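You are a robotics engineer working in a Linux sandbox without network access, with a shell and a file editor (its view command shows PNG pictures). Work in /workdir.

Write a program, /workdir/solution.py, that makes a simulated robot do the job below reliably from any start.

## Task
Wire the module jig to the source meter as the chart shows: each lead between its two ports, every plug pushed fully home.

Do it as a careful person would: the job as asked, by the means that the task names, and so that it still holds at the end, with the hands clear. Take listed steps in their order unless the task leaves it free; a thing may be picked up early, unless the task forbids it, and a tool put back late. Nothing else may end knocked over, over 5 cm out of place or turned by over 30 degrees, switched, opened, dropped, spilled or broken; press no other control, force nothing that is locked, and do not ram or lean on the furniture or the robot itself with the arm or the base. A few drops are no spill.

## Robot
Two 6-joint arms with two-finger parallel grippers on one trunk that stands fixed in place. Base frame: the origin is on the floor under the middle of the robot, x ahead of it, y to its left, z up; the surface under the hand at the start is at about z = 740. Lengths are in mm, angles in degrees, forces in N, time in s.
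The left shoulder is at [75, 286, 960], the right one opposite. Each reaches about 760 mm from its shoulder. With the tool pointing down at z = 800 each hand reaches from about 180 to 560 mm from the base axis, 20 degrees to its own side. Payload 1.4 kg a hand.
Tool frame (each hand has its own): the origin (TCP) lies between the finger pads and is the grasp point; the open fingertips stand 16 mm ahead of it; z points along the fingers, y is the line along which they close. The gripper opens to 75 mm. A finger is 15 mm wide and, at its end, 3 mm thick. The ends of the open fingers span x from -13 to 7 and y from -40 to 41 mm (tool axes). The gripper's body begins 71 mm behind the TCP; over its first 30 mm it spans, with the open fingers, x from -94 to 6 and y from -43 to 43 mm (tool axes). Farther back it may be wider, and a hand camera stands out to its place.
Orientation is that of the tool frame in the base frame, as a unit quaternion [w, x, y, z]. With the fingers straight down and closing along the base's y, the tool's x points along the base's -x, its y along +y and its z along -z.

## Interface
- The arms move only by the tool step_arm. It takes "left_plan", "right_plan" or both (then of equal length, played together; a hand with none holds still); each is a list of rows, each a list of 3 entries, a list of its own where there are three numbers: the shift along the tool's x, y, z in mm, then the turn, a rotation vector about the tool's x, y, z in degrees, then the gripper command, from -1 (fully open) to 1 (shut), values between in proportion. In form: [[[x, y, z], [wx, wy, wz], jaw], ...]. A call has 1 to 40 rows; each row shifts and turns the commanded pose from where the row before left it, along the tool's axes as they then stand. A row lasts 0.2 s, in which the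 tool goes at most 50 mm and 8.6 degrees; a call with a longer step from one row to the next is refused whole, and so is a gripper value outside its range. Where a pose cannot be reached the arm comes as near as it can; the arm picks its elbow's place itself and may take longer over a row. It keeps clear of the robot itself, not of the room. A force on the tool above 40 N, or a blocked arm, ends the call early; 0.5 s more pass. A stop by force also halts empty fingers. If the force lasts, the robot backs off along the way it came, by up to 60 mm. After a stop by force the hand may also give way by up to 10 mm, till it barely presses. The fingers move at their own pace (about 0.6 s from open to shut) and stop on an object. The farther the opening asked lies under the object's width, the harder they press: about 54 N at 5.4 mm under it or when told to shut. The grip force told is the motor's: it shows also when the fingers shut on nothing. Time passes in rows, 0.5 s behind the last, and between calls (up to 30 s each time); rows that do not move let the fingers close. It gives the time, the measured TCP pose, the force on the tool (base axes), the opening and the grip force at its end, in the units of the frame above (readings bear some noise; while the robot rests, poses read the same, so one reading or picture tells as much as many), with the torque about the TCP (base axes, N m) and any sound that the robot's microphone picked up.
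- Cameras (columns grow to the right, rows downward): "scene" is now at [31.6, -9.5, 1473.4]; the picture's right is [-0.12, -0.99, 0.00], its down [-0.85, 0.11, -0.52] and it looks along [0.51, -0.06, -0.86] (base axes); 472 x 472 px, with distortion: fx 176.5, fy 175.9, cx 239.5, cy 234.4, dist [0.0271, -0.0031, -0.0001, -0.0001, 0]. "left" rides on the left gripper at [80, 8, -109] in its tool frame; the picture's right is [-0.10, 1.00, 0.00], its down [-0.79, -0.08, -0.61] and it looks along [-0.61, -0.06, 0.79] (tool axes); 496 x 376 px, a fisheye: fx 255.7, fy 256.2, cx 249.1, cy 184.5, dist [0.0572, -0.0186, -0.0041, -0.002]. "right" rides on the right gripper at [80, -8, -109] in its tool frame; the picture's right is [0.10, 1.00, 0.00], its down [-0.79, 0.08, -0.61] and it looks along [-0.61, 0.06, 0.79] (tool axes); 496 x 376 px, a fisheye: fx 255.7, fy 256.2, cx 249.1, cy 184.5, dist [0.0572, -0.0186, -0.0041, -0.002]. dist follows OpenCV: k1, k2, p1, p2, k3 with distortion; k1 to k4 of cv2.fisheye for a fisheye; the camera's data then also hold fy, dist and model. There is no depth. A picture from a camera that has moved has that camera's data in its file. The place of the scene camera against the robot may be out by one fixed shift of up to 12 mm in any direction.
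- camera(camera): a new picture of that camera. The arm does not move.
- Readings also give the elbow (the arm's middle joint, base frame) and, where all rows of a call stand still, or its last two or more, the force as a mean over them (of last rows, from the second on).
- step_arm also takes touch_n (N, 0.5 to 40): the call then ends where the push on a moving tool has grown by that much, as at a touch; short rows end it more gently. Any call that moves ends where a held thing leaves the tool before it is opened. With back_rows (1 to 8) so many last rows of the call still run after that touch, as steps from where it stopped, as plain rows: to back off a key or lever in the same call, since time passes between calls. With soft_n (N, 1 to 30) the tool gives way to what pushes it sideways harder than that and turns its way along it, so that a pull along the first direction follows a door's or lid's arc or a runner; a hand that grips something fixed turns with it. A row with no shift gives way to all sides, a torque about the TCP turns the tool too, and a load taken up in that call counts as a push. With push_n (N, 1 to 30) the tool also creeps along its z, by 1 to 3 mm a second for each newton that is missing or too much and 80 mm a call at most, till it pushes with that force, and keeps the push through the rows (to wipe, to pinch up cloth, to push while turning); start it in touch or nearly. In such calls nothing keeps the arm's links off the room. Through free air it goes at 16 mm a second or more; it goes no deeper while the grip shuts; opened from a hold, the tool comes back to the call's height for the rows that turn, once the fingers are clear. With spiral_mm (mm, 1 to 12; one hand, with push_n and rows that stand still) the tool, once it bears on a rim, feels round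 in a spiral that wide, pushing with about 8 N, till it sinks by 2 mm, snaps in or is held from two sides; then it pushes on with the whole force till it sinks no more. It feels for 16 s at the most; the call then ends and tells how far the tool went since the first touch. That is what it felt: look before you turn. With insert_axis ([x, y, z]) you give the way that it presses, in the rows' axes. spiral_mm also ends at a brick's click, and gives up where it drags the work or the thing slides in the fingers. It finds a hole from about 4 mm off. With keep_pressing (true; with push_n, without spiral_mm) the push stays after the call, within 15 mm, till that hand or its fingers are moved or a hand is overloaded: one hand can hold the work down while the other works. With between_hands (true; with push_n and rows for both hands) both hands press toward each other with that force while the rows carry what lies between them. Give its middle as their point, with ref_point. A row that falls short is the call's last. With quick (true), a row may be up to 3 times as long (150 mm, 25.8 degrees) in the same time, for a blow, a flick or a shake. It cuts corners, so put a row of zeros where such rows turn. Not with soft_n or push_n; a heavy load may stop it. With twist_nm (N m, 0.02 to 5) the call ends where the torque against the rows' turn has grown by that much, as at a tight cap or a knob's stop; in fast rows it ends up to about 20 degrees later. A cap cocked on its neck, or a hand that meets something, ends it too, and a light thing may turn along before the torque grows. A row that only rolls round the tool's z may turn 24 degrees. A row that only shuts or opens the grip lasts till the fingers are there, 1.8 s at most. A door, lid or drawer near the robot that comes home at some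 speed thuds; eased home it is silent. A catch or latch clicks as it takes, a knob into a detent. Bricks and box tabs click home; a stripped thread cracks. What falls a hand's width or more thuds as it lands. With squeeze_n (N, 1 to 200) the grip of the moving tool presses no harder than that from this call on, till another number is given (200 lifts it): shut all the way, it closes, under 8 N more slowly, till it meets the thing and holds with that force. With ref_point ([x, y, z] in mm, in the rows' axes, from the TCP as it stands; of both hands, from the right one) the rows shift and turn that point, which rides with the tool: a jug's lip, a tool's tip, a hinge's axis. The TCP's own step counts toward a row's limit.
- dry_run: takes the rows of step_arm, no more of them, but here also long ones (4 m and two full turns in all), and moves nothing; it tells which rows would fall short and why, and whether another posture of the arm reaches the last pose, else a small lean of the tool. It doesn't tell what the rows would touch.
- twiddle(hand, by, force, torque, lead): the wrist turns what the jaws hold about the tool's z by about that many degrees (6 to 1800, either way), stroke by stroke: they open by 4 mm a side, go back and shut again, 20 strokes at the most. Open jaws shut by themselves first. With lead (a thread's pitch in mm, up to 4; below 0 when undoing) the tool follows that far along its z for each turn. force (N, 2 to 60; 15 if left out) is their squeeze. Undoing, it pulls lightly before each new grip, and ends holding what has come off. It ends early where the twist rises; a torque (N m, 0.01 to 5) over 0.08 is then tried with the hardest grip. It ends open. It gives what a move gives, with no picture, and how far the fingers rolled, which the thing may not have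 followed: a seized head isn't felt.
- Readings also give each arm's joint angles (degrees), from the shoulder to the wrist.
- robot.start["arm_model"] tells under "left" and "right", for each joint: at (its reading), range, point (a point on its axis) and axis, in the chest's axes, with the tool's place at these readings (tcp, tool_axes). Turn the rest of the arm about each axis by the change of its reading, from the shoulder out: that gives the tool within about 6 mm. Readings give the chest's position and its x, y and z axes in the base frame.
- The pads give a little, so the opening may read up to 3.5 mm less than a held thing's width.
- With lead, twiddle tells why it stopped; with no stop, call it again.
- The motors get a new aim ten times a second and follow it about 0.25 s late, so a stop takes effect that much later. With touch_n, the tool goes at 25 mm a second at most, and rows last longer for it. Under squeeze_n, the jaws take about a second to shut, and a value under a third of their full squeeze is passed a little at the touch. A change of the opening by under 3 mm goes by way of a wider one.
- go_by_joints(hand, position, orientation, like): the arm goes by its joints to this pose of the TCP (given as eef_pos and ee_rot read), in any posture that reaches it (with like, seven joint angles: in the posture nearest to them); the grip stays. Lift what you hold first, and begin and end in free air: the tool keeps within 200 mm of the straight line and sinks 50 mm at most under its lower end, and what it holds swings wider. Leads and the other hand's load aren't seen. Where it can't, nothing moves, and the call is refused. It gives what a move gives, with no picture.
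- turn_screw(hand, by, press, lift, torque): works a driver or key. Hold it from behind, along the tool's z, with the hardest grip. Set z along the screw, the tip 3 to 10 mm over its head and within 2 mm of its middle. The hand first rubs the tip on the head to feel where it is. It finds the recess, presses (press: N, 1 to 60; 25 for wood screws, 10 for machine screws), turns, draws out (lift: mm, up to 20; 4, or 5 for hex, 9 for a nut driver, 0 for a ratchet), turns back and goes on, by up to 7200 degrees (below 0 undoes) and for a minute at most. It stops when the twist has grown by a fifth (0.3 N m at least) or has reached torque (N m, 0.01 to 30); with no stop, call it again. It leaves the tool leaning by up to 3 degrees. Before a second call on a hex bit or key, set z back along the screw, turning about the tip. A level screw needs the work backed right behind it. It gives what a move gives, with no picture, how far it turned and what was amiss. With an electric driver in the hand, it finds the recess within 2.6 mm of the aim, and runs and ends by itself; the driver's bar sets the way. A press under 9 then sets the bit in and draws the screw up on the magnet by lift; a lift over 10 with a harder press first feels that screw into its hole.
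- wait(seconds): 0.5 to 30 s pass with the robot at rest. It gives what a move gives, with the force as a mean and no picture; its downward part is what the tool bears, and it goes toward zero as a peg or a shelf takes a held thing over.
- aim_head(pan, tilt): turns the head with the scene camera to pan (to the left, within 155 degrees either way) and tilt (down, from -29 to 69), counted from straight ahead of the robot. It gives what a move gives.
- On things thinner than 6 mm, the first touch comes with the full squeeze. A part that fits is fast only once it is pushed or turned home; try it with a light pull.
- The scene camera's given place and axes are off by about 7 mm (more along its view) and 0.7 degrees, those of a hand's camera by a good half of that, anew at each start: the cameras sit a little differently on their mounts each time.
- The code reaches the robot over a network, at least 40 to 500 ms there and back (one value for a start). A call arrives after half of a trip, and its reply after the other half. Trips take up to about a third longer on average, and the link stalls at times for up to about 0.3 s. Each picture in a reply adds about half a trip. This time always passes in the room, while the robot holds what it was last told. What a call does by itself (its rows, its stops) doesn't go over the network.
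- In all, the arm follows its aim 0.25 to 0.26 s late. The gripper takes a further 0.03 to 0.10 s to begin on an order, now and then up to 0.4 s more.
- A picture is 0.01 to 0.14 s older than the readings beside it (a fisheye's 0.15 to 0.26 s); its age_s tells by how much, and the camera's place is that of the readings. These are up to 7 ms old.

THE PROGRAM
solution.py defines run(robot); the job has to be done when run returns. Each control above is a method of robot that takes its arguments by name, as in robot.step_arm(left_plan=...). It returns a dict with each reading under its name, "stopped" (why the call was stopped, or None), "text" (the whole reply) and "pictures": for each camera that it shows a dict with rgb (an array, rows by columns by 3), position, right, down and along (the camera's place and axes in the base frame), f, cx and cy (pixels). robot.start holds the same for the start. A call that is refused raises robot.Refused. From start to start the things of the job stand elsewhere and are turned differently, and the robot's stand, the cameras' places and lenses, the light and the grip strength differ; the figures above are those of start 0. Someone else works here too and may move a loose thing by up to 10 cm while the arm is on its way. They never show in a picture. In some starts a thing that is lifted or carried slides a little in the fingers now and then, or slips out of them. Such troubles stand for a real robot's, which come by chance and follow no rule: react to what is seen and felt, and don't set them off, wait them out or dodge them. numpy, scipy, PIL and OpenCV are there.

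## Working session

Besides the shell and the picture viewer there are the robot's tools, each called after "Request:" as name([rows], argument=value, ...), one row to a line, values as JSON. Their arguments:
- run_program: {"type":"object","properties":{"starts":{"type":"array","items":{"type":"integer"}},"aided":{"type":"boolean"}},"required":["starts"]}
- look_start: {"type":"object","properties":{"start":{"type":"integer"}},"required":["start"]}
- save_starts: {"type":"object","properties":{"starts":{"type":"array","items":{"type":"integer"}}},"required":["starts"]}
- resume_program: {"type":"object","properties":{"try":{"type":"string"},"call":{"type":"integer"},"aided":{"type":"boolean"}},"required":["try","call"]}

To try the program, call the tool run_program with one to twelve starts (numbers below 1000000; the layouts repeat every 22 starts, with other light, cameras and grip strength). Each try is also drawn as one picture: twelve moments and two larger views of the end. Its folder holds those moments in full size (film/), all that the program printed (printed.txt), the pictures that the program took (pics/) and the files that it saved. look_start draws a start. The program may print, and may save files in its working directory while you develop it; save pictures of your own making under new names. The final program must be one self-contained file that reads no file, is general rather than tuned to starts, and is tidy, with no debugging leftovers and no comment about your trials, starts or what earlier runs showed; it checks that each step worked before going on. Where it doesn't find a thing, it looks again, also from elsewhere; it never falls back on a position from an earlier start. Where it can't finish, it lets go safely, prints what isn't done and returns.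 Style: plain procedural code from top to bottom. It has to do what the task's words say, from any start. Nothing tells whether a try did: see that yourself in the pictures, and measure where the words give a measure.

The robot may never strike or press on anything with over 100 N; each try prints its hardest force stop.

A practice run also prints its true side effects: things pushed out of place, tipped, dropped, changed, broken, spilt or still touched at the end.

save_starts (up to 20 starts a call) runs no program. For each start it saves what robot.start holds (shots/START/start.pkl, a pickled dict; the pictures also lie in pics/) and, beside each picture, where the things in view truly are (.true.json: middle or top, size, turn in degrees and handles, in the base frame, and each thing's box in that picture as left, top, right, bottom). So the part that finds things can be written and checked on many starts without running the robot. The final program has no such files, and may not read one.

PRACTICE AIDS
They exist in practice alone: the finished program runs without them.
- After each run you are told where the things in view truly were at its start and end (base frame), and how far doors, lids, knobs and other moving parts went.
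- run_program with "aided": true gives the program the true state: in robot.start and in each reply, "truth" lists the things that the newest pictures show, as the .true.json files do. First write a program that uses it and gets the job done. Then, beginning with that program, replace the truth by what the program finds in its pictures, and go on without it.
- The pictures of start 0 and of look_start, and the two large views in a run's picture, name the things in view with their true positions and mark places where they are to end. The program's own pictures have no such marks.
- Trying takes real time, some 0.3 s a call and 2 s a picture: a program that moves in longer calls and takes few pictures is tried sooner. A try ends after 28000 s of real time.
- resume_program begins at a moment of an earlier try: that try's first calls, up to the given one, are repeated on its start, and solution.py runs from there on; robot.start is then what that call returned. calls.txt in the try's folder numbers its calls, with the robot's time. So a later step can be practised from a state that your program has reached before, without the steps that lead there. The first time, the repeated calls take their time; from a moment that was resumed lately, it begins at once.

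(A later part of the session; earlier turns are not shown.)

View /workdir/tmp/a.png

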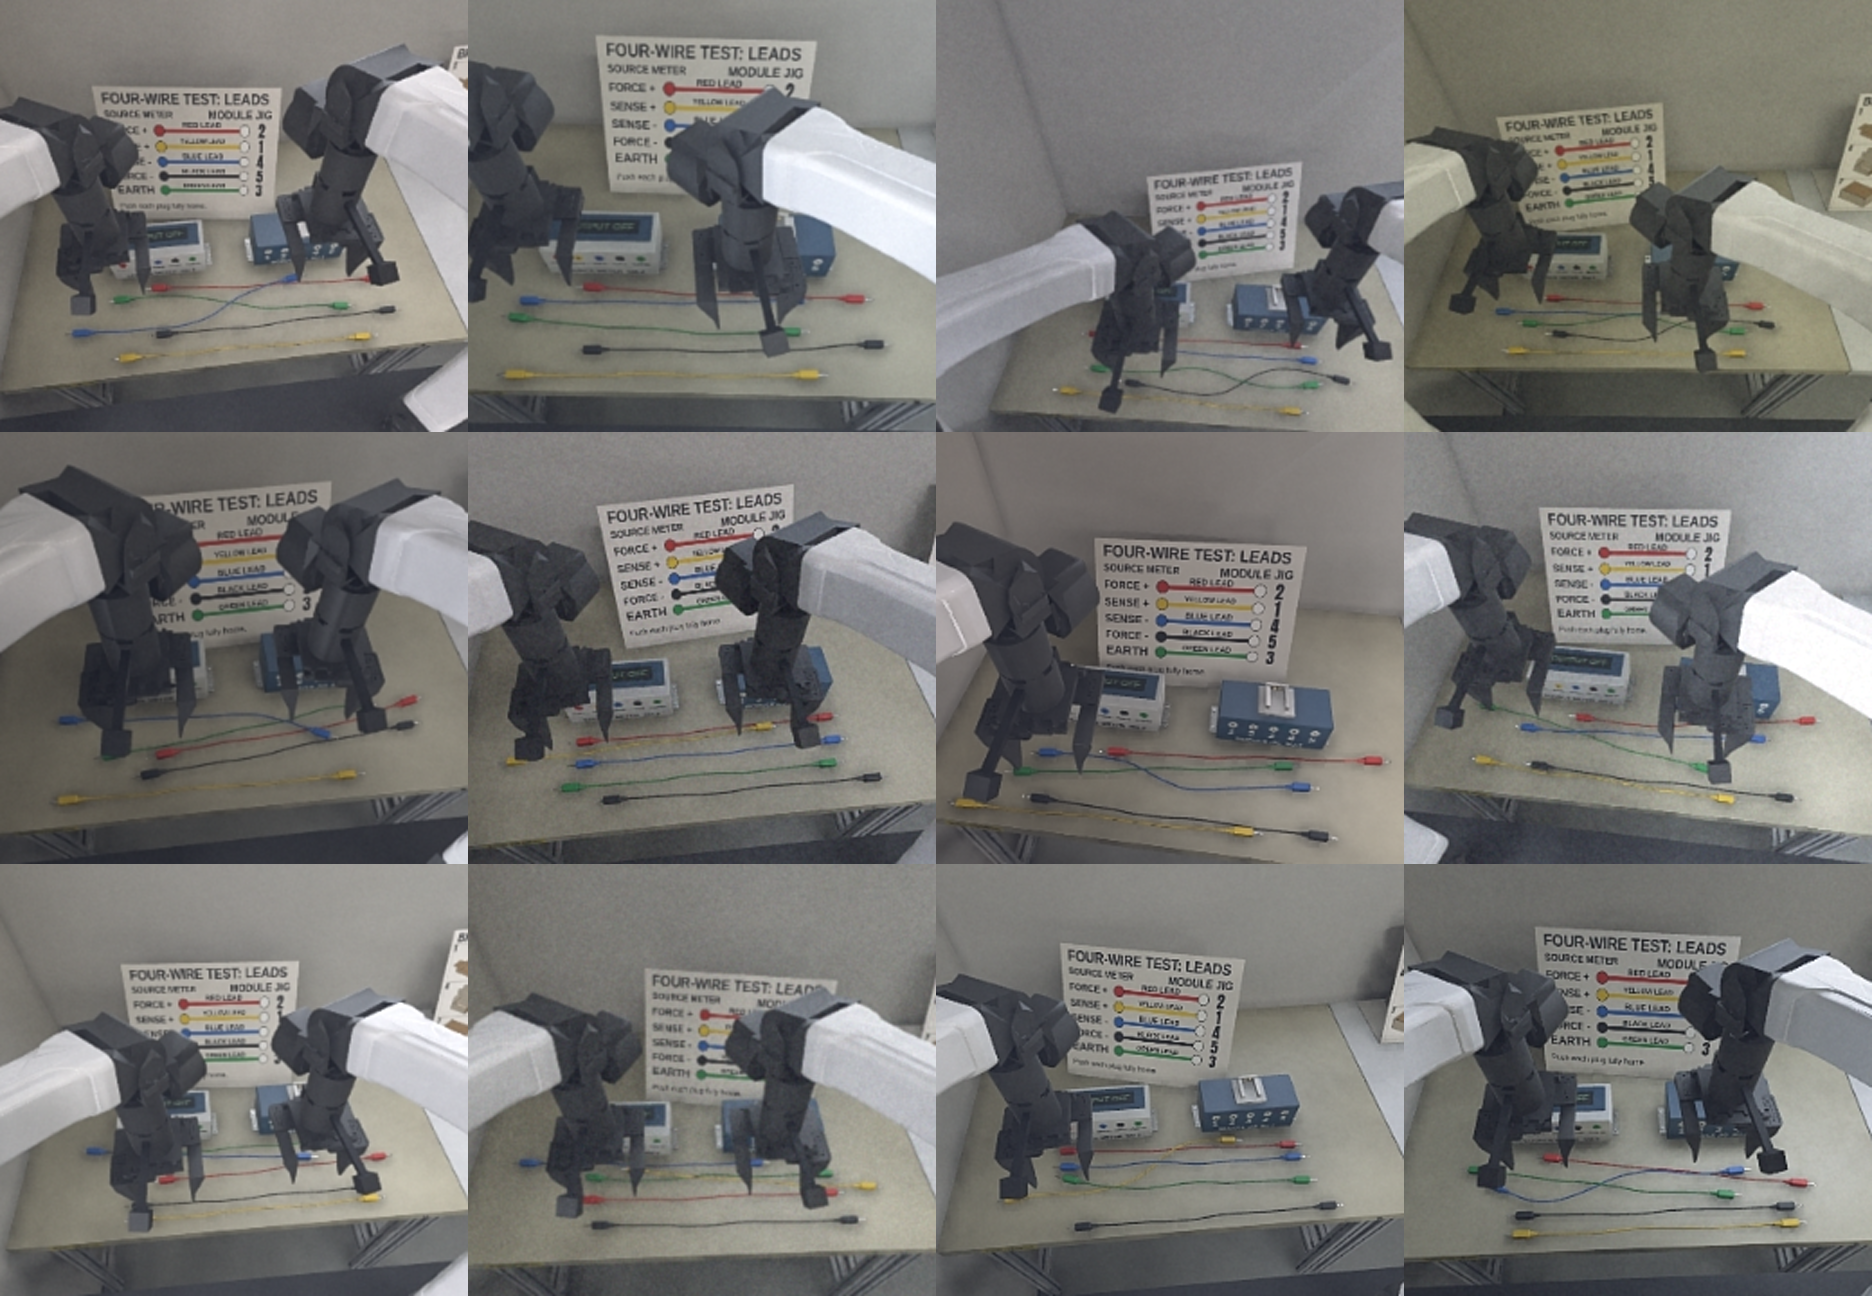

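View /workdir/tmp/b.png

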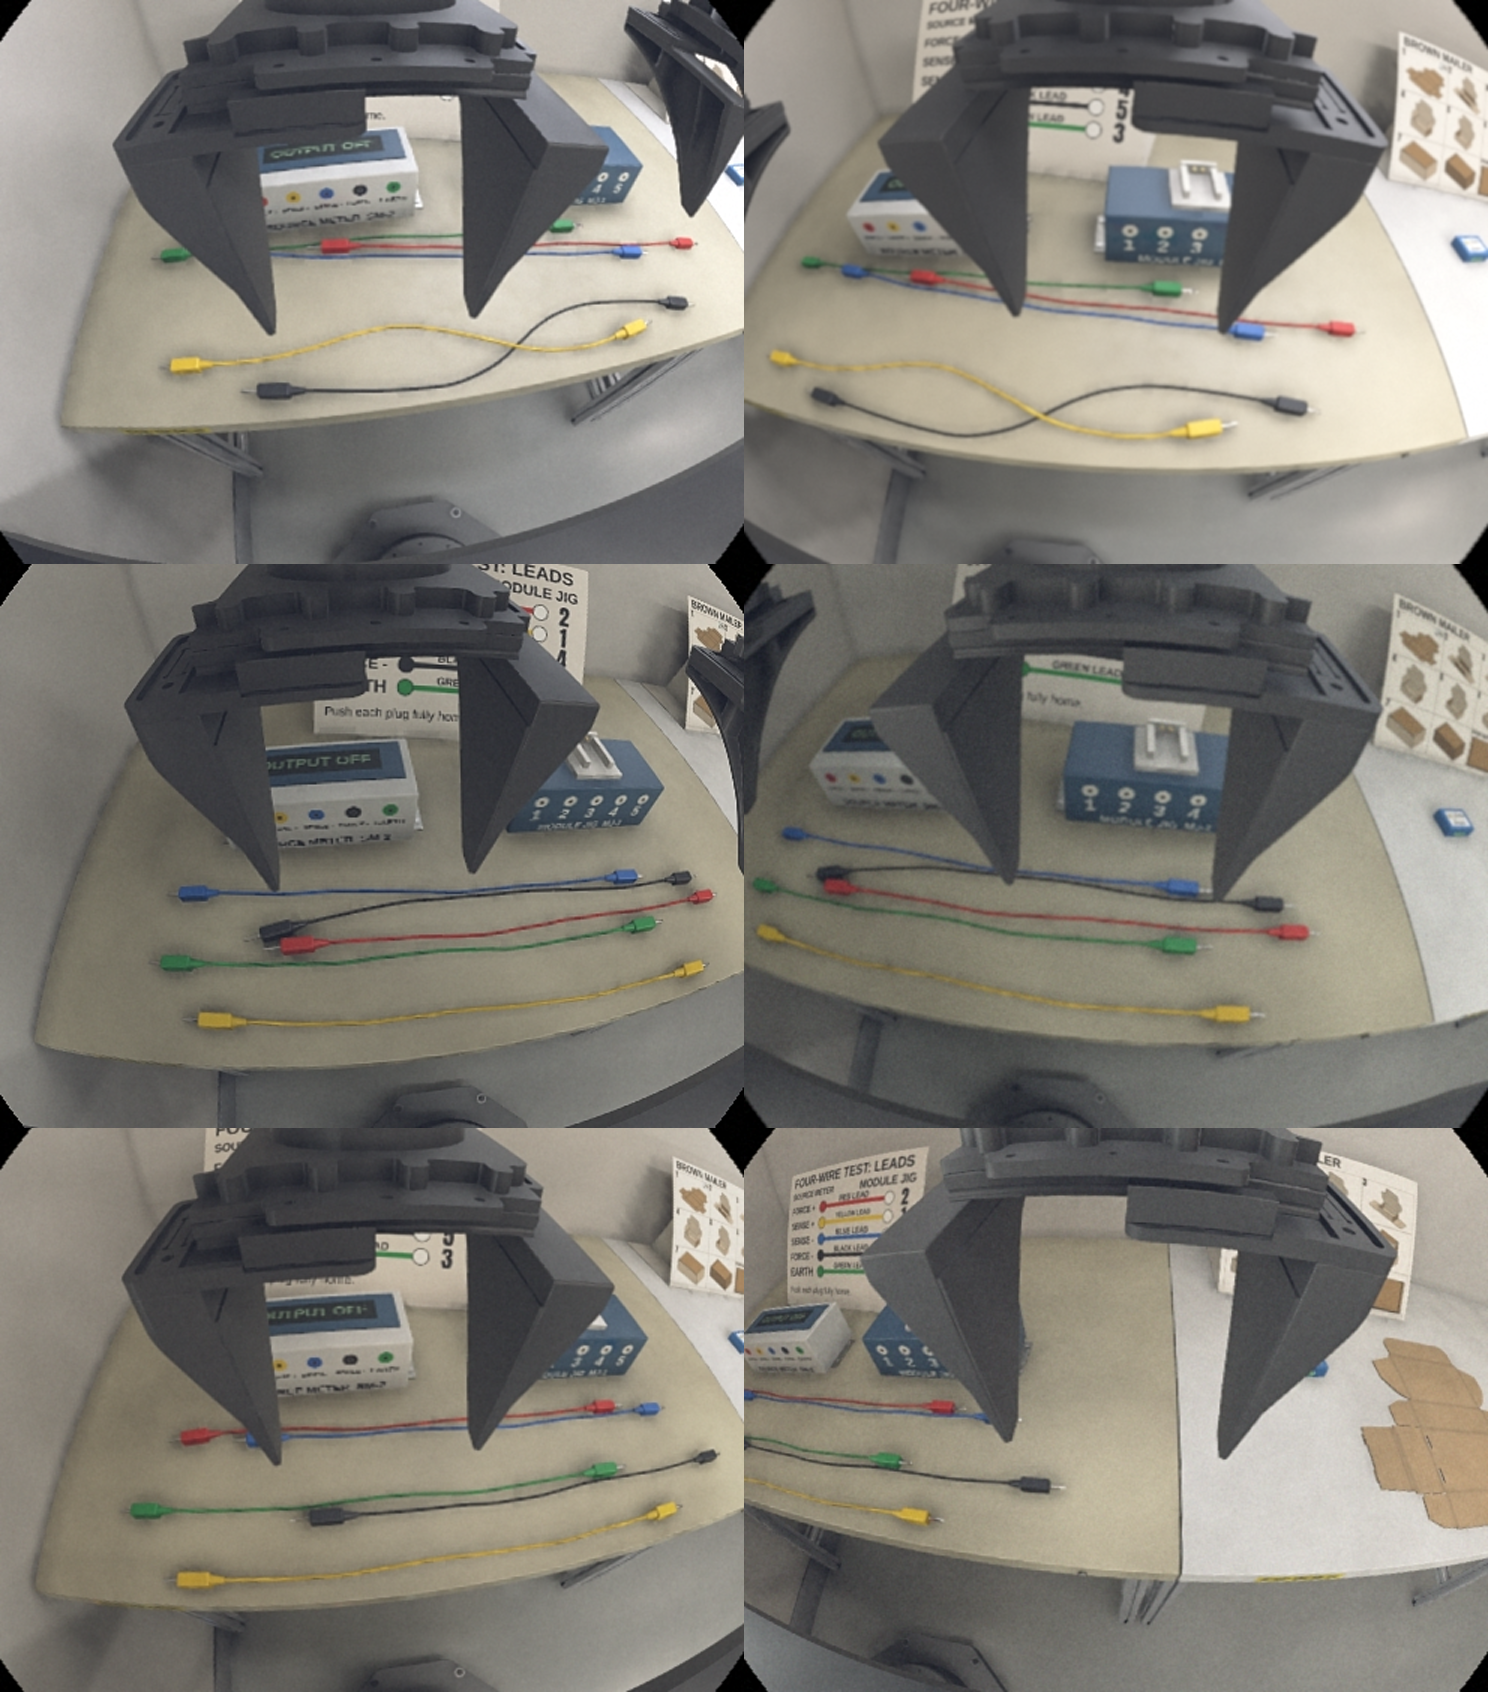

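```bash
cd /workdir; cat > solution.py <<'EOF'
import numpy as np, time, pickle, os
from scipy.spatial.transform import Rotation as Rot

def pose(r, h):
    q = r[h + '_ee_rot']
    return np.array(r[h + '_eef_pos'], float), Rot.from_quat([q[1], q[2], q[3], q[0]]).as_matrix()

DOWN = np.diag([-1., 1, -1])
def ori(yaw, pitch=0):
    return Rot.from_euler('ZY', [yaw, -pitch], degrees=True).as_matrix() @ DOWN

def rows(p0, R0, p1, R1, jaw, v=30, w=7, hold=0):
    rv = Rot.from_matrix(R0.T @ R1).as_rotvec(degrees=True)
    n = int(max(1, np.ceil(np.linalg.norm(p1 - p0) / v), np.ceil(np.linalg.norm(rv) / w)))
    out = []; R = R0
    for i in range(n):
        out.append([(R.T @ (p1 - p0) / n).tolist(), (rv / n).tolist(), jaw])
        R = R @ Rot.from_rotvec(rv / n, degrees=True).as_matrix()
    return out + [[[0,0,0],[0,0,0],jaw]] * hold

def run(robot):
    print(os.getcwd(), [a for a in dir(robot) if not a.startswith('_')])
    r = robot.start
    def mv(h, p, R, jaw=-1, **kw):
        nonlocal r
        t = time.time()
        p = np.array(p, float)
        r = robot.step_arm(**{h + '_plan': rows(*pose(r, h), p, R, jaw)}, **kw)
        p1, R1 = pose(r, h)
        print(h, p, 'err', (p1 - p).round(1), Rot.from_matrix(R1 @ R.T).as_rotvec(degrees=True).round(1), r[h + '_force'], r['stopped'], r['time'], round(time.time() - t, 1), list(r['pictures']), r[h+'_joint angles'])
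    mv('left', [270, 430, 990], ori(0))
    print(r['text'])
    mv('right', [270, -430, 990], ori(0))
    t = time.time()
    c = robot.camera(camera='scene'); print(c['text'], list(c), time.time() - t)
    for i in range(3):
        r = robot.step_arm(left_plan=[[[0,0,0],[0,0,0],-1]]); print('zero', r['left_eef_pos'], r['time'])
    for d in [1,1,1,1,1,1,-1,-1,-1,-1,-1,-1]:
        r = robot.step_arm(left_plan=[[[0,0,d],[0,0,0],-1]]); print('z', d, r['left_eef_pos'], r['left_force'], r['time'])
    for d in [1,1,1,1,1,1,-1,-1,-1,-1,-1,-1]:
        r = robot.step_arm(left_plan=[[[0,d,0],[0,0,0],-1]]); print('y', d, r['left_eef_pos'], r['left_force'], r['time'])
    mv('left', [450, 110, 880], ori(0))
    robot.camera(camera='left')
    mv('left', [500, 110, 820], ori(0))
    robot.camera(camera='left')
    mv('left', [500, 110, 820], ori(0, 30))
    robot.camera(camera='left')
    mv('right', [450, -190, 880], ori(0))
    robot.camera(camera='right')
    mv('right', [500, -190, 820], ori(0))
    robot.camera(camera='right')
    mv('right', [500, -190, 820], ori(0, 30))
    robot.camera(camera='right')
    robot.camera(camera='scene')
    mv('left', [359, 273, 850], ori(90))
    robot.camera(camera='left')
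    mv('left', [359, 273, 790], ori(90), 0)
    robot.camera(camera='left')
    robot.camera(camera='scene')
EOF
```

```text
(no output)
```

Request:
run_program(starts=[0], aided=true)

```text
start 0: the program ran to its end; ended at 51 s after 48 calls; force stops 0; side effects: none; picture: runs/003_start0/film.png
truly, at the start (base frame, mm): red lead middle [473.0, -157.0, 743.0]; red plug middle [498.0, 102.0, 747.0], turned -99.0 degrees; red plug middle [447.0, -416.0, 747.0], turned 83.0 degrees; yellow lead middle [356.0, 18.0, 743.0]; yellow plug middle [359.0, 273.0, 747.0], turned -89.0 degrees; yellow plug middle [332.0, -235.0, 747.0], turned 120.0 degrees; blue lead middle [471.0, -37.0, 743.0]; blue plug middle [504.0, 221.0, 747.0], turned -118.0 degrees; blue plug middle [441.0, -295.0, 747.0], turned 83.0 degrees; black lead middle [342.0, -78.0, 743.0]; black plug middle [324.0, 175.0, 747.0], turned -108.0 degrees; black plug middle [353.0, -328.0, 747.0], turned 44.0 degrees; green lead middle [507.0, 55.0, 743.0]; green plug middle [518.0, 315.0, 747.0], turned -84.0 degrees; green plug middle [496.0, -205.0, 747.0], turned 88.0 degrees
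truly, at the end (base frame, mm): red lead middle [473.0, -157.0, 743.0]; red plug middle [498.0, 102.0, 747.0], turned -99.0 degrees; red plug middle [447.0, -416.0, 747.0], turned 83.0 degrees; yellow lead middle [356.0, 18.0, 743.0]; yellow plug middle [359.0, 273.0, 747.0], turned -89.0 degrees; yellow plug middle [332.0, -235.0, 747.0], turned 120.0 degrees; blue lead middle [471.0, -37.0, 743.0]; blue plug middle [504.0, 221.0, 747.0], turned -118.0 degrees; blue plug middle [441.0, -295.0, 747.0], turned 83.0 degrees; black lead middle [342.0, -78.0, 743.0]; black plug middle [324.0, 175.0, 747.0], turned -108.0 degrees; black plug middle [353.0, -328.0, 747.0], turned 44.0 degrees; green lead middle [507.0, 55.0, 743.0]; green plug middle [518.0, 315.0, 747.0], turned -84.0 degrees; green plug middle [496.0, -205.0, 747.0], turned 88.0 degrees; wiring chart middle [826.0, 19.0, 873.0], turned -101.0 degrees
3, 395.2, 997.0] 8.0
zero [257.3, 395.2, 997.1] 8.9
z 1 [257.2, 395.2, 997.1] [-2.0, -12.7, -1.9] 9.8
z 1 [257.3, 395.1, 997.1] [-1.7, -12.6, -1.8] 10.7
z 1 [257.3, 395.1, 997.0] [-1.2, -12.4, -1.2] 11.6
z 1 [257.3, 395.1, 997.0] [-1.7, -12.3, -1.4] 12.5
z 1 [257.3, 395.1, 997.0] [-1.0, -11.8, -0.5] 13.4
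z 1 [257.3, 395.1, 997.0] [-1.4, -11.7, 0.6] 14.3
z -1 [257.3, 395.1, 997.0] [-0.9, -11.2, 1.0] 15.2
z -1 [257.3, 395.1, 997.0] [-1.2, -11.4, -0.4] 16.1
z -1 [257.3, 395.1, 997.0] [-1.2, -12.4, -0.2] 17.0
z -1 [257.3, 395.0, 997.1] [-2.1, -11.8, -1.7] 17.8
z -1 [257.2, 395.0, 997.2] [-1.7, -12.7, -2.5] 18.8
z -1 [257.1, 395.0, 997.3] [-1.9, -12.4, -1.9] 19.7
y 1 [257.1, 395.1, 997.3] [-2.5, -13.7, -1.7] 20.5
y 1 [257.0, 395.2, 997.4] [-3.1, -13.4, -2.1] 21.6
y 1 [256.8, 395.2, 997.4] [-3.1, -14.2, -2.1] 22.5
y 1 [256.7, 395.3, 997.5] [-3.7, -13.9, -2.6] 23.3
y 1 [256.5, 395.4, 997.8] [-2.4, -15.9, -3.1] 24.2
y 1 [256.1, 395.4, 998.2] [-4.3, -14.6, -3.1] 25.2
y -1 [256.0, 395.4, 998.3] [-3.0, -15.7, -1.9] 26.1
y -1 [255.9, 395.2, 998.4] [-1.4, -13.8, -2.0] 27.0
y -1 [255.9, 395.2, 998.5] [-2.0, -14.1, -1.4] 27.9
y -1 [255.8, 395.0, 998.5] [-2.0, -14.2, -1.8] 28.8
y -1 [255.8, 394.9, 998.6] [-1.2, -12.6, -1.5] 29.7
y -1 [255.8, 394.8, 998.5] [-1.1, -12.3, -1.3] 30.6
left [450. 110. 880.] err [-179.5  278.2  108.4] [-3.   4.1 -3.3] [-0.6, -1.1, -0.6] stopped in row 3 (left hand): the arm was blocked; the commanded pose is now the measured one 31.8 0.5 [] [-19.3, 3.6, 0.0, 99.9, 81.4, 88.7, -22.8]
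left [500. 110. 820.] err [-6.7  2.4  6.8] [-0.7 -1.9 -1.5] [-4.5, 1.9, -0.5] None 35.7 1.4 [] [21.6, 61.8, 0.0, 45.6, 70.4, 90.1, 20.1]
left [500. 110. 820.] err [-16.6   4.  -12.5] [2.3 5.8 0.2] [3.2, -0.6, -1.0] None 37.7 0.8 [] [26.0, 40.0, 0.0, 91.2, 27.7, 102.4, 23.3]
right [ 450. -190.  880.] err [ 0.2 -2.1  2.3] [ 0.1 -1.1  0.9] [-4.5, -1.4, -0.7] None 40.9 1.2 [] [14.1, 41.0, 0.0, 70.9, 67.0, 90.2, 13.2]
right [ 500. -190.  820.] err [-1.7  4.1 -0.9] [-0.2  0.  -0.5] [-5.2, -0.9, -0.5] None 42.5 0.6 [] [13.3, 58.9, 0.0, 53.3, 67.8, 90.2, 13.8]
right [ 500. -190.  820.] err [-14.   -6.9 -14.8] [ 0.   6.  -0.6] [3.7, 0.2, -0.9] None 44.5 0.8 [] [14.6, 34.5, 0.0, 101.5, 20.8, 96.1, 13.9]
left [359. 273. 850.] err [ 4.9 -1.7 -0.7] [ 0.8 -1.9 -1.8] [3.0, -0.4, -0.6] None 48.5 1.3 [] [-2.5, 13.1, 0.0, 121.0, 44.0, 90.6, 85.7]
left [359. 273. 790.] err [-10.1  -3.7   7.8] [-0.6  1.3  0.6] [0.3, -0.4, 0.9] None 49.9 0.5 [] [-3.0, 19.7, 0.0, 126.7, 34.9, 89.4, 87.7]
```

```bash
cd /workdir; ls -R runs/003_start0 | head -70; head -50 runs/003_start0/printed.txt; head -30 runs/003_start0/calls.txt
```

```text
runs/003_start0:
calls.txt
film
film.png
pics
printed.txt
solution.py

runs/003_start0/film:
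00_0s.png
01_6s.png
02_6s.png
03_12s.png
04_17s.png
05_22s.png
06_36s.png
07_41s.png
08_45s.png
09_50s.png
10_50s.png
11_51s.png

runs/003_start0/pics:
000_left.json
000_left.png
000_right.json
000_right.png
000_scene.json
000_scene.png
004_scene.json
004_scene.png
037_left.json
037_left.png
040_left.json
040_left.png
042_left.json
042_left.png
045_right.json
045_right.png
047_right.json
047_right.png
049_right.json
049_right.png
050_scene.json
050_scene.png
052_left.json
052_left.png
055_left.json
055_left.png
056_scene.json
056_scene.png
/workdir/runs/003_start0 ['Refused', 'start']
left [270. 430. 990.] err [-11.4 -34.5   5.7] [-1.4  3.  -3.7] [-2.8, -12.5, -1.9] None 3.2 1.3 [] [-21.0, 0.3, 0.0, 101.4, 81.6, 89.8, -24.7]
time: 3.2
left_eef_pos: [258.6, 395.5, 995.7]
left_ee_rot: [-0.026, 0.032, 0.999, -0.012]
left_force: [-2.8, -12.5, -1.9]
left_moment: [0.03, 0.21, 0.06]
left_width: 74.8
left_finger_force: 0.1
left_joint angles: [-21.0, 0.3, 0.0, 101.4, 81.6, 89.8, -24.7]
left_elbow: [80.0, 308.0, 1224.0]
right_eef_pos: [302.9, -148.3, 992.6]
right_ee_rot: [0.009, -0.002, 1.0, 0.002]
right_force: [-0.3, -0.4, 0.0]
right_moment: [0.0, 0.0, -0.04]
right_width: 75.0
right_finger_force: 0.1
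right_joint angles: [28.1, 10.6, 0.0, 89.9, 78.4, 90.3, 27.9]
right_elbow: [121.1, -267.9, 1218.9]
left joints allow a turn about the tool's z of: [90.0, -150.0]
the left forearm leant on something, up to 26 N
chest position: [-0.1, -0.8, 959.9]
chest axes: [[1.0, 0.0, 0.0001], [0.0, 1.0, 0.001], [-0.0001, -0.001, 1.0]]
head pan, tilt: [-7.0, 59.0]
right [ 270. -430.  990.] err [-3.3  3.6  0.6] [-0.5  0.6 -1.5] [-2.3, 1.8, -2.0] None 5.9 1.5 [] [-26.5, 2.2, 0.0, 100.0, 78.1, 90.7, -25.0]
taken ['stopped', 'text', 'taken', 'truth', 'pictures'] 0.9652063846588135
zero [257.4, 395.3, 997.0] 7.1
zero [257.3, 395.2, 997.0] 8.0
zero [257.3, 395.2, 997.1] 8.9
z 1 [257.2, 395.2, 997.1] [-2.0, -12.7, -1.9] 9.8
z 1 [257.3, 395.1, 997.1] [-1.7, -12.6, -1.8] 10.7
z 1 [257.3, 395.1, 997.0] [-1.2, -12.4, -1.2] 11.6
z 1 [257.3, 395.1, 997.0] [-1.7, -12.3, -1.4] 12.5
z 1 [257.3, 395.1, 997.0] [-1.0, -11.8, -0.5] 13.4
z 1 [257.3, 395.1, 997.0] [-1.4, -11.7, 0.6] 14.3
z -1 [257.3, 395.1, 997.0] [-0.9, -11.2, 1.0] 15.2
z -1 [257.3, 395.1, 997.0] [-1.2, -11.4, -0.4] 16.1
z -1 [257.3, 395.1, 997.0] [-1.2, -12.4, -0.2] 17.0
z -1 [257.3, 395.0, 997.1] [-2.1, -11.8, -1.7] 17.8
z -1 [257.2, 395.0, 997.2] [-1.7, -12.7, -2.5] 18.8
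z -1 [257.1, 395.0, 997.3] [-1.9, -12.4, -1.9] 19.7
y 1 [257.1, 395.1, 997.3] [-2.5, -13.7, -1.7] 20.5
y 1 [257.0, 395.2, 997.4] [-3.1, -13.4, -2.1] 21.6
y 1 [256.8, 395.2, 997.4] [-3.1, -14.2, -2.1] 22.5
y 1 [256.7, 395.3, 997.5] [-3.7, -13.9, -2.6] 23.3
y 1 [256.5, 395.4, 997.8] [-2.4, -15.9, -3.1] 24.2
y 1 [256.1, 395.4, 998.2] [-4.3, -14.6, -3.1] 25.2
y -1 [256.0, 395.4, 998.3] [-3.0, -15.7, -1.9] 26.1
y -1 [255.9, 395.2, 998.4] [-1.4, -13.8, -2.0] 27.0
y -1 [255.9, 395.2, 998.5] [-2.0, -14.1, -1.4] 27.9
1 3.2 s step_arm
2 5.9 s step_arm
3 6.1 s camera
4 7.1 s step_arm
5 8.0 s step_arm
6 8.9 s step_arm
7 9.8 s step_arm
8 10.7 s step_arm
9 11.6 s step_arm
10 12.5 s step_arm
11 13.4 s step_arm
12 14.3 s step_arm
13 15.2 s step_arm
14 16.1 s step_arm
15 17.0 s step_arm
16 17.8 s step_arm
17 18.8 s step_arm
18 19.7 s step_arm
19 20.5 s step_arm
20 21.6 s step_arm
21 22.5 s step_arm
22 23.3 s step_arm
23 24.2 s step_arm
24 25.2 s step_arm
25 26.1 s step_arm
26 27.0 s step_arm
27 27.9 s step_arm
28 28.8 s step_arm
29 29.7 s step_arm
30 30.6 s step_arm
```

View /workdir/runs/003_start0/film.png

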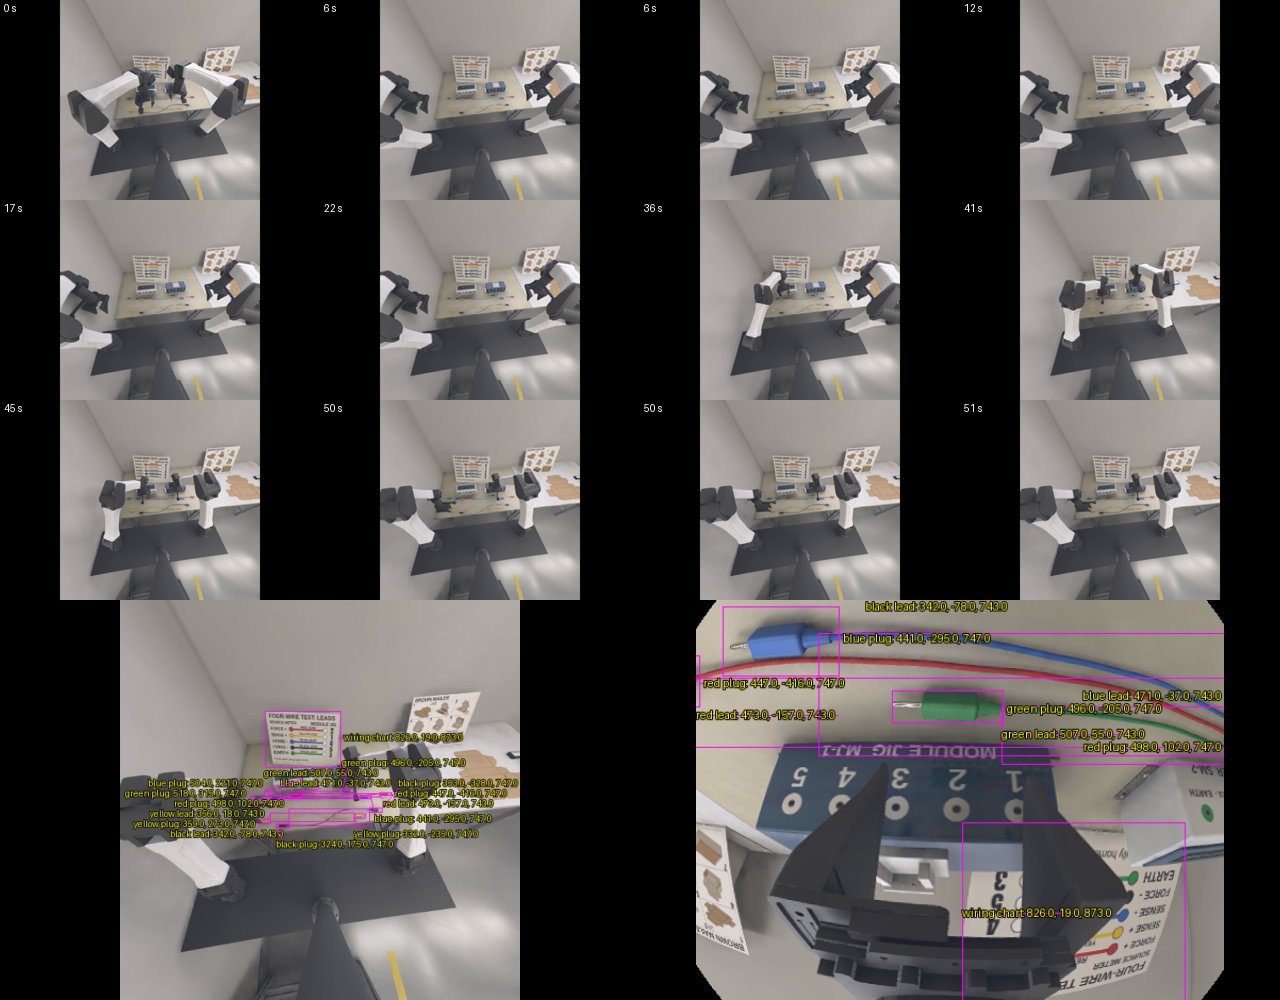

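```bash
cd /workdir; cat > tools.py <<'EOF'
import cv2, numpy as np, json, glob, sys, os
def load(f):
    j = json.load(open(f.replace('.png', '.json')))
    for k in ['position','right','down','along','dist']: j[k] = np.array(j[k], float)
    j['rgb'] = cv2.imread(f)[:, :, ::-1].copy()
    return j
def sheet(ims, out='tmp/a.png', cols=3, scale=1.0, labels=None):
    L = []
    for i, im in enumerate(ims):
        lab = labels[i] if labels else ''
        if isinstance(im, str):
            lab = lab or os.path.basename(im)[:-4]
            a = cv2.imread(im)
            if 'scene' not in im and 'film' not in im: a = a[::-1, ::-1]
        else: a = im[:, :, ::-1] if im.ndim == 3 else cv2.cvtColor(im, cv2.COLOR_GRAY2BGR)
        a = cv2.resize(np.ascontiguousarray(a), None, fx=scale, fy=scale, interpolation=cv2.INTER_CUBIC)
        cv2.putText(a, str(lab), (3, 14), 0, .5, (0, 0, 0), 3); cv2.putText(a, str(lab), (3, 14), 0, .5, (0, 255, 255), 1)
        L.append(a)
    h = max(a.shape[0] for a in L); w = max(a.shape[1] for a in L)
    rows = (len(L) + cols - 1) // cols
    S = np.zeros((rows * h, min(cols,len(L)) * w, 3), np.uint8)
    for i, a in enumerate(L): S[i // cols * h:i // cols * h + a.shape[0], i % cols * w:i % cols * w + a.shape[1]] = a
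    cv2.imwrite(out, S)
if __name__ == '__main__':
    sheet(sys.argv[3:], cols=int(sys.argv[1]), scale=float(sys.argv[2]))
EOF
P=runs/003_start0/pics; python3 tools.py 3 1.3 $P/037_left.png $P/040_left.png $P/042_left.png $P/045_right.png $P/047_right.png $P/049_right.png $P/052_left.png $P/055_left.png
python3 -c "
from tools import *
im=load('runs/003_start0/pics/004_scene.png')['rgb']
sheet([im[100:330,60:400]],'tmp/b.png',scale=4)"
```

```text
(no output)
```

View /workdir/tmp/a.png

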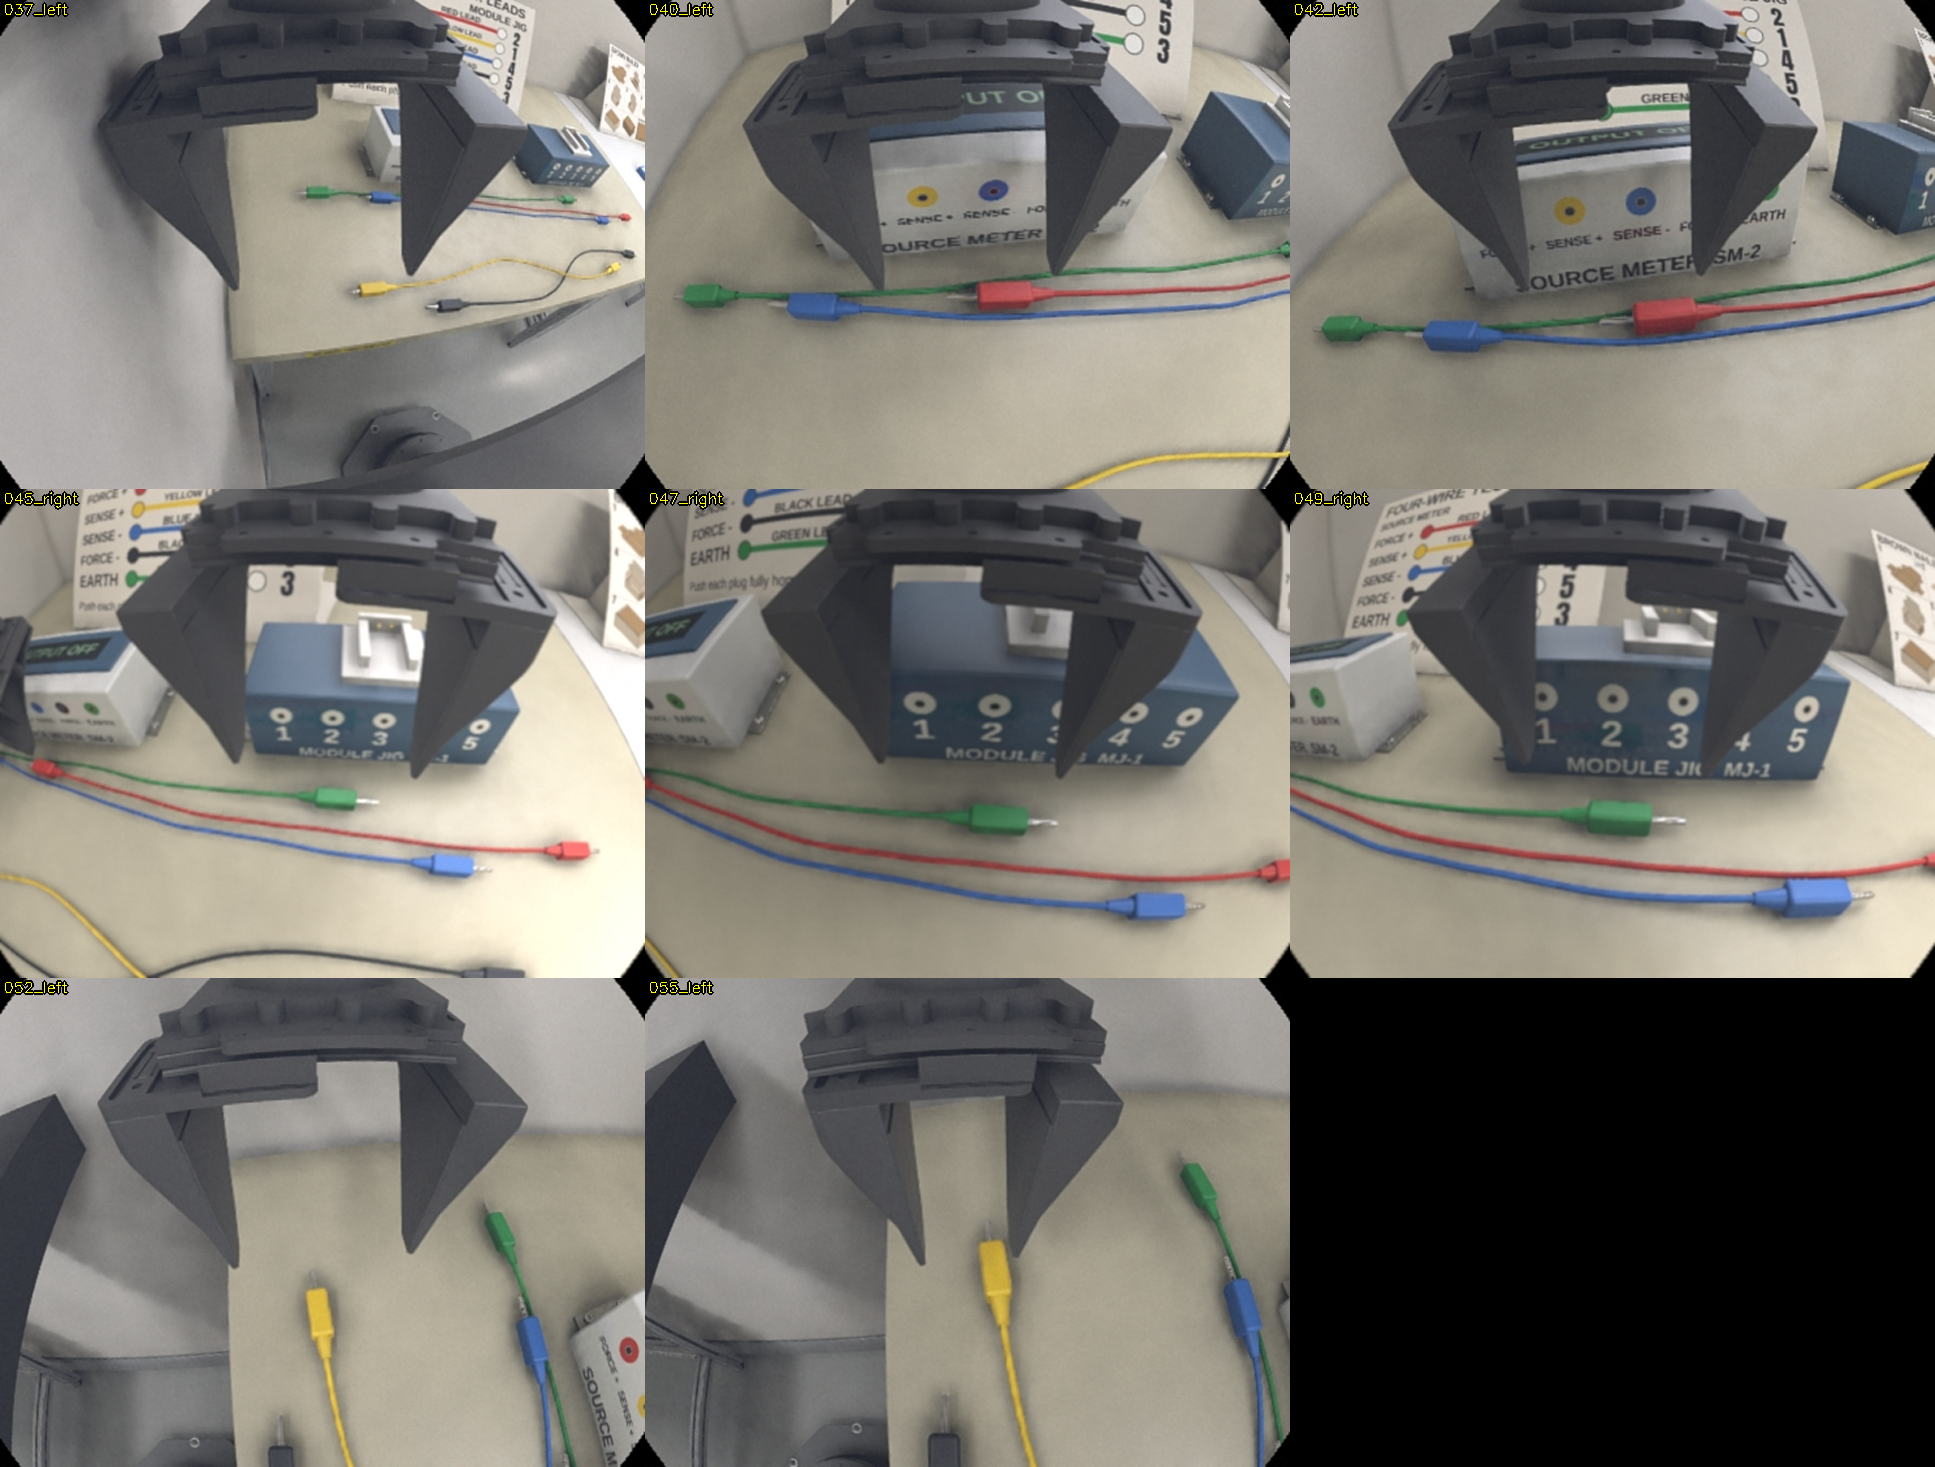

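View /workdir/tmp/b.png

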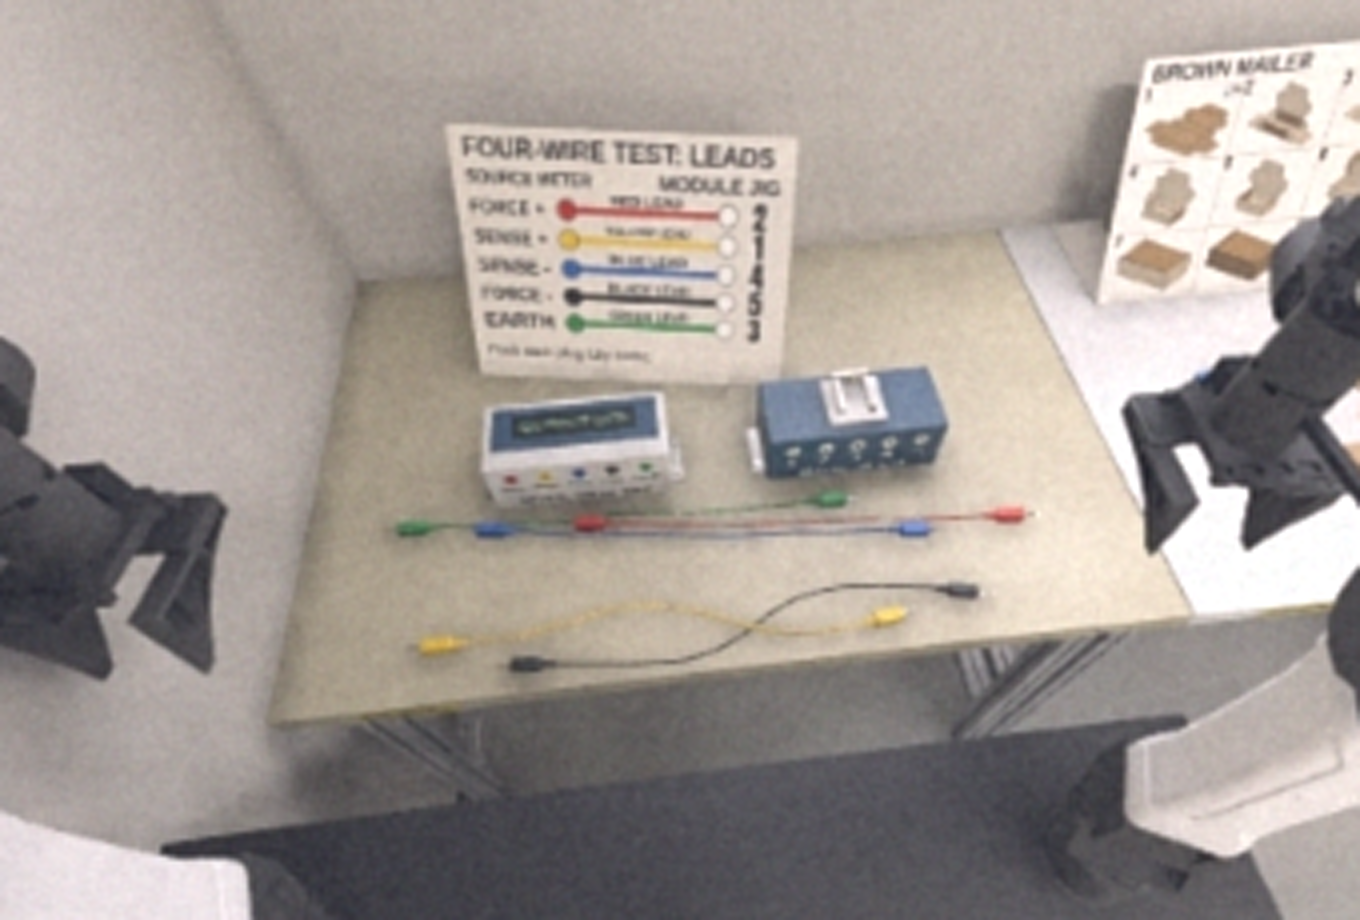

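```bash
cd /workdir; cat > geo.py <<'EOF'
import numpy as np, cv2
def cam_axes(p): return np.array([p['right'], p['down'], p['along']], float).T
def to_pixel(p, v):
    v = np.asarray(v, float); d = p['dist']
    r = np.hypot(v[..., 0], v[..., 1]) + 1e-12
    if p['model'] == 'fisheye':
        t = np.arctan2(r, v[..., 2]); t2 = t * t
        s = t * (1 + t2 * (d[0] + t2 * (d[1] + t2 * (d[2] + t2 * d[3])))) / r
    else:
        t2 = (r / v[..., 2]) ** 2
        s = (1 + t2 * (d[0] + t2 * (d[1] + t2 * d[4]))) / v[..., 2]
    return np.stack([p['cx'] + p['f'] * s * v[..., 0], p['cy'] + p['fy'] * s * v[..., 1]], -1)
def to_ray(p, uv):
    uv = np.asarray(uv, float); d = p['dist']
    x = (uv[..., 0] - p['cx']) / p['f']; y = (uv[..., 1] - p['cy']) / p['fy']
    rd = np.hypot(x, y) + 1e-12; t = rd.copy()
    for _ in range(12):
        t2 = t * t
        t = rd / (1 + t2 * (d[0] + t2 * (d[1] + t2 * ((d[2] + t2 * d[3]) if p['model'] == 'fisheye' else d[4]))))
    if p['model'] != 'fisheye': t = np.arctan(t)
    return np.stack([x / rd * np.sin(t), y / rd * np.sin(t), np.cos(t)], -1)
def project(p, X): return to_pixel(p, (np.asarray(X, float) - p['position']) @ cam_axes(p))
def on_plane(p, uv, z):
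    d = to_ray(p, uv) @ cam_axes(p).T
    return p['position'] + d * ((z - p['position'][2]) / d[..., 2])[..., None]
EOF
python3 -c "
from tools import *; from geo import *
import pickle
np.set_printoptions(precision=1,suppress=True)
p=load('runs/003_start0/pics/004_scene.png')
f=lambda L:(np.array(L)+.5)/4-.5+[60,100]
print(on_plane(p,f([(270,720),(360,282),(1000,230),(1190,612)]),740))
print(on_plane(p,f([(495,505),(668,493),(768,478),(935,463)]),740))
for z in (780,790):print(on_plane(p,f([(511,480),(545,477),(579,474),(612,470),(646,467),(793,455),(825,451),(857,447),(889,443),(921,439)]),z))
print(on_plane(p,f([(483,460),(668,440),(763,437),(946,418),(485,406),(662,391)]),815))
print(on_plane(p,f([(436,645),(526,664),(412,528),(1010,514),(963,591)]),747))
ims=[]
for s in range(20):
    p=pickle.load(open(f'shots/{s}/start.pkl','rb'))['pictures']['scene']
    X,Y=np.meshgrid(np.arange(900,200,-3.),np.arange(700,-700,-3.),indexing='ij')
    uv=project(p,np.stack([X,Y,X*0+740],-1)).astype(np.float32)
    im=cv2.remap(p['rgb'],uv[...,0],uv[...,1],cv2.INTER_CUBIC)
    for y in (400,500,600): im[::4,int((700-y)/3)]=(255,0,0)
    ims.append(im)
sheet(ims,cols=4,labels=[str(i) for i in range(20)])
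"
```

```text
[[ 307.8  426.6  740. ]
 [ 995.   426.6  740. ]
 [ 996.4 -588.8  740. ]
 [ 307.9 -579.1  740. ]]
[[ 552.5  207.1  740. ]
 [ 544.3   -8.1  740. ]
 [ 551.9 -136.9  740. ]
 [ 548.7 -354.6  740. ]]
[[ 558.5  177.6  780. ]
 [ 558.   137.1  780. ]
 [ 557.5   96.4  780. ]
 [ 558.7   56.5  780. ]
 [ 558.2   15.1  780. ]
 [ 554.3 -166.1  780. ]
 [ 555.5 -206.5  780. ]
 [ 556.7 -247.1  780. ]
 [ 557.9 -287.9  780. ]
 [ 559.2 -328.9  780. ]]
[[ 550.9  174.9  790. ]
 [ 550.4  135.   790. ]
 [ 549.9   94.8  790. ]
 [ 551.1   55.5  790. ]
 [ 550.6   14.7  790. ]
 [ 546.7 -163.9  790. ]
 [ 547.9 -203.7  790. ]
 [ 549.1 -243.7  790. ]
 [ 550.3 -283.9  790. ]
 [ 551.5 -324.3  790. ]]
[[ 564.8  201.   815. ]
 [ 568.3  -14.9  815. ]
 [ 558.9 -127.6  815. ]
 [ 560.3 -351.3  815. ]
 [ 648.4  202.4  815. ]
 [ 646.8  -14.2  815. ]]
[[ 368.   261.4  747. ]
 [ 333.3  163.5  747. ]
 [ 525.8  302.5  747. ]
 [ 456.5 -419.9  747. ]
 [ 361.2 -331.9  747. ]]
```

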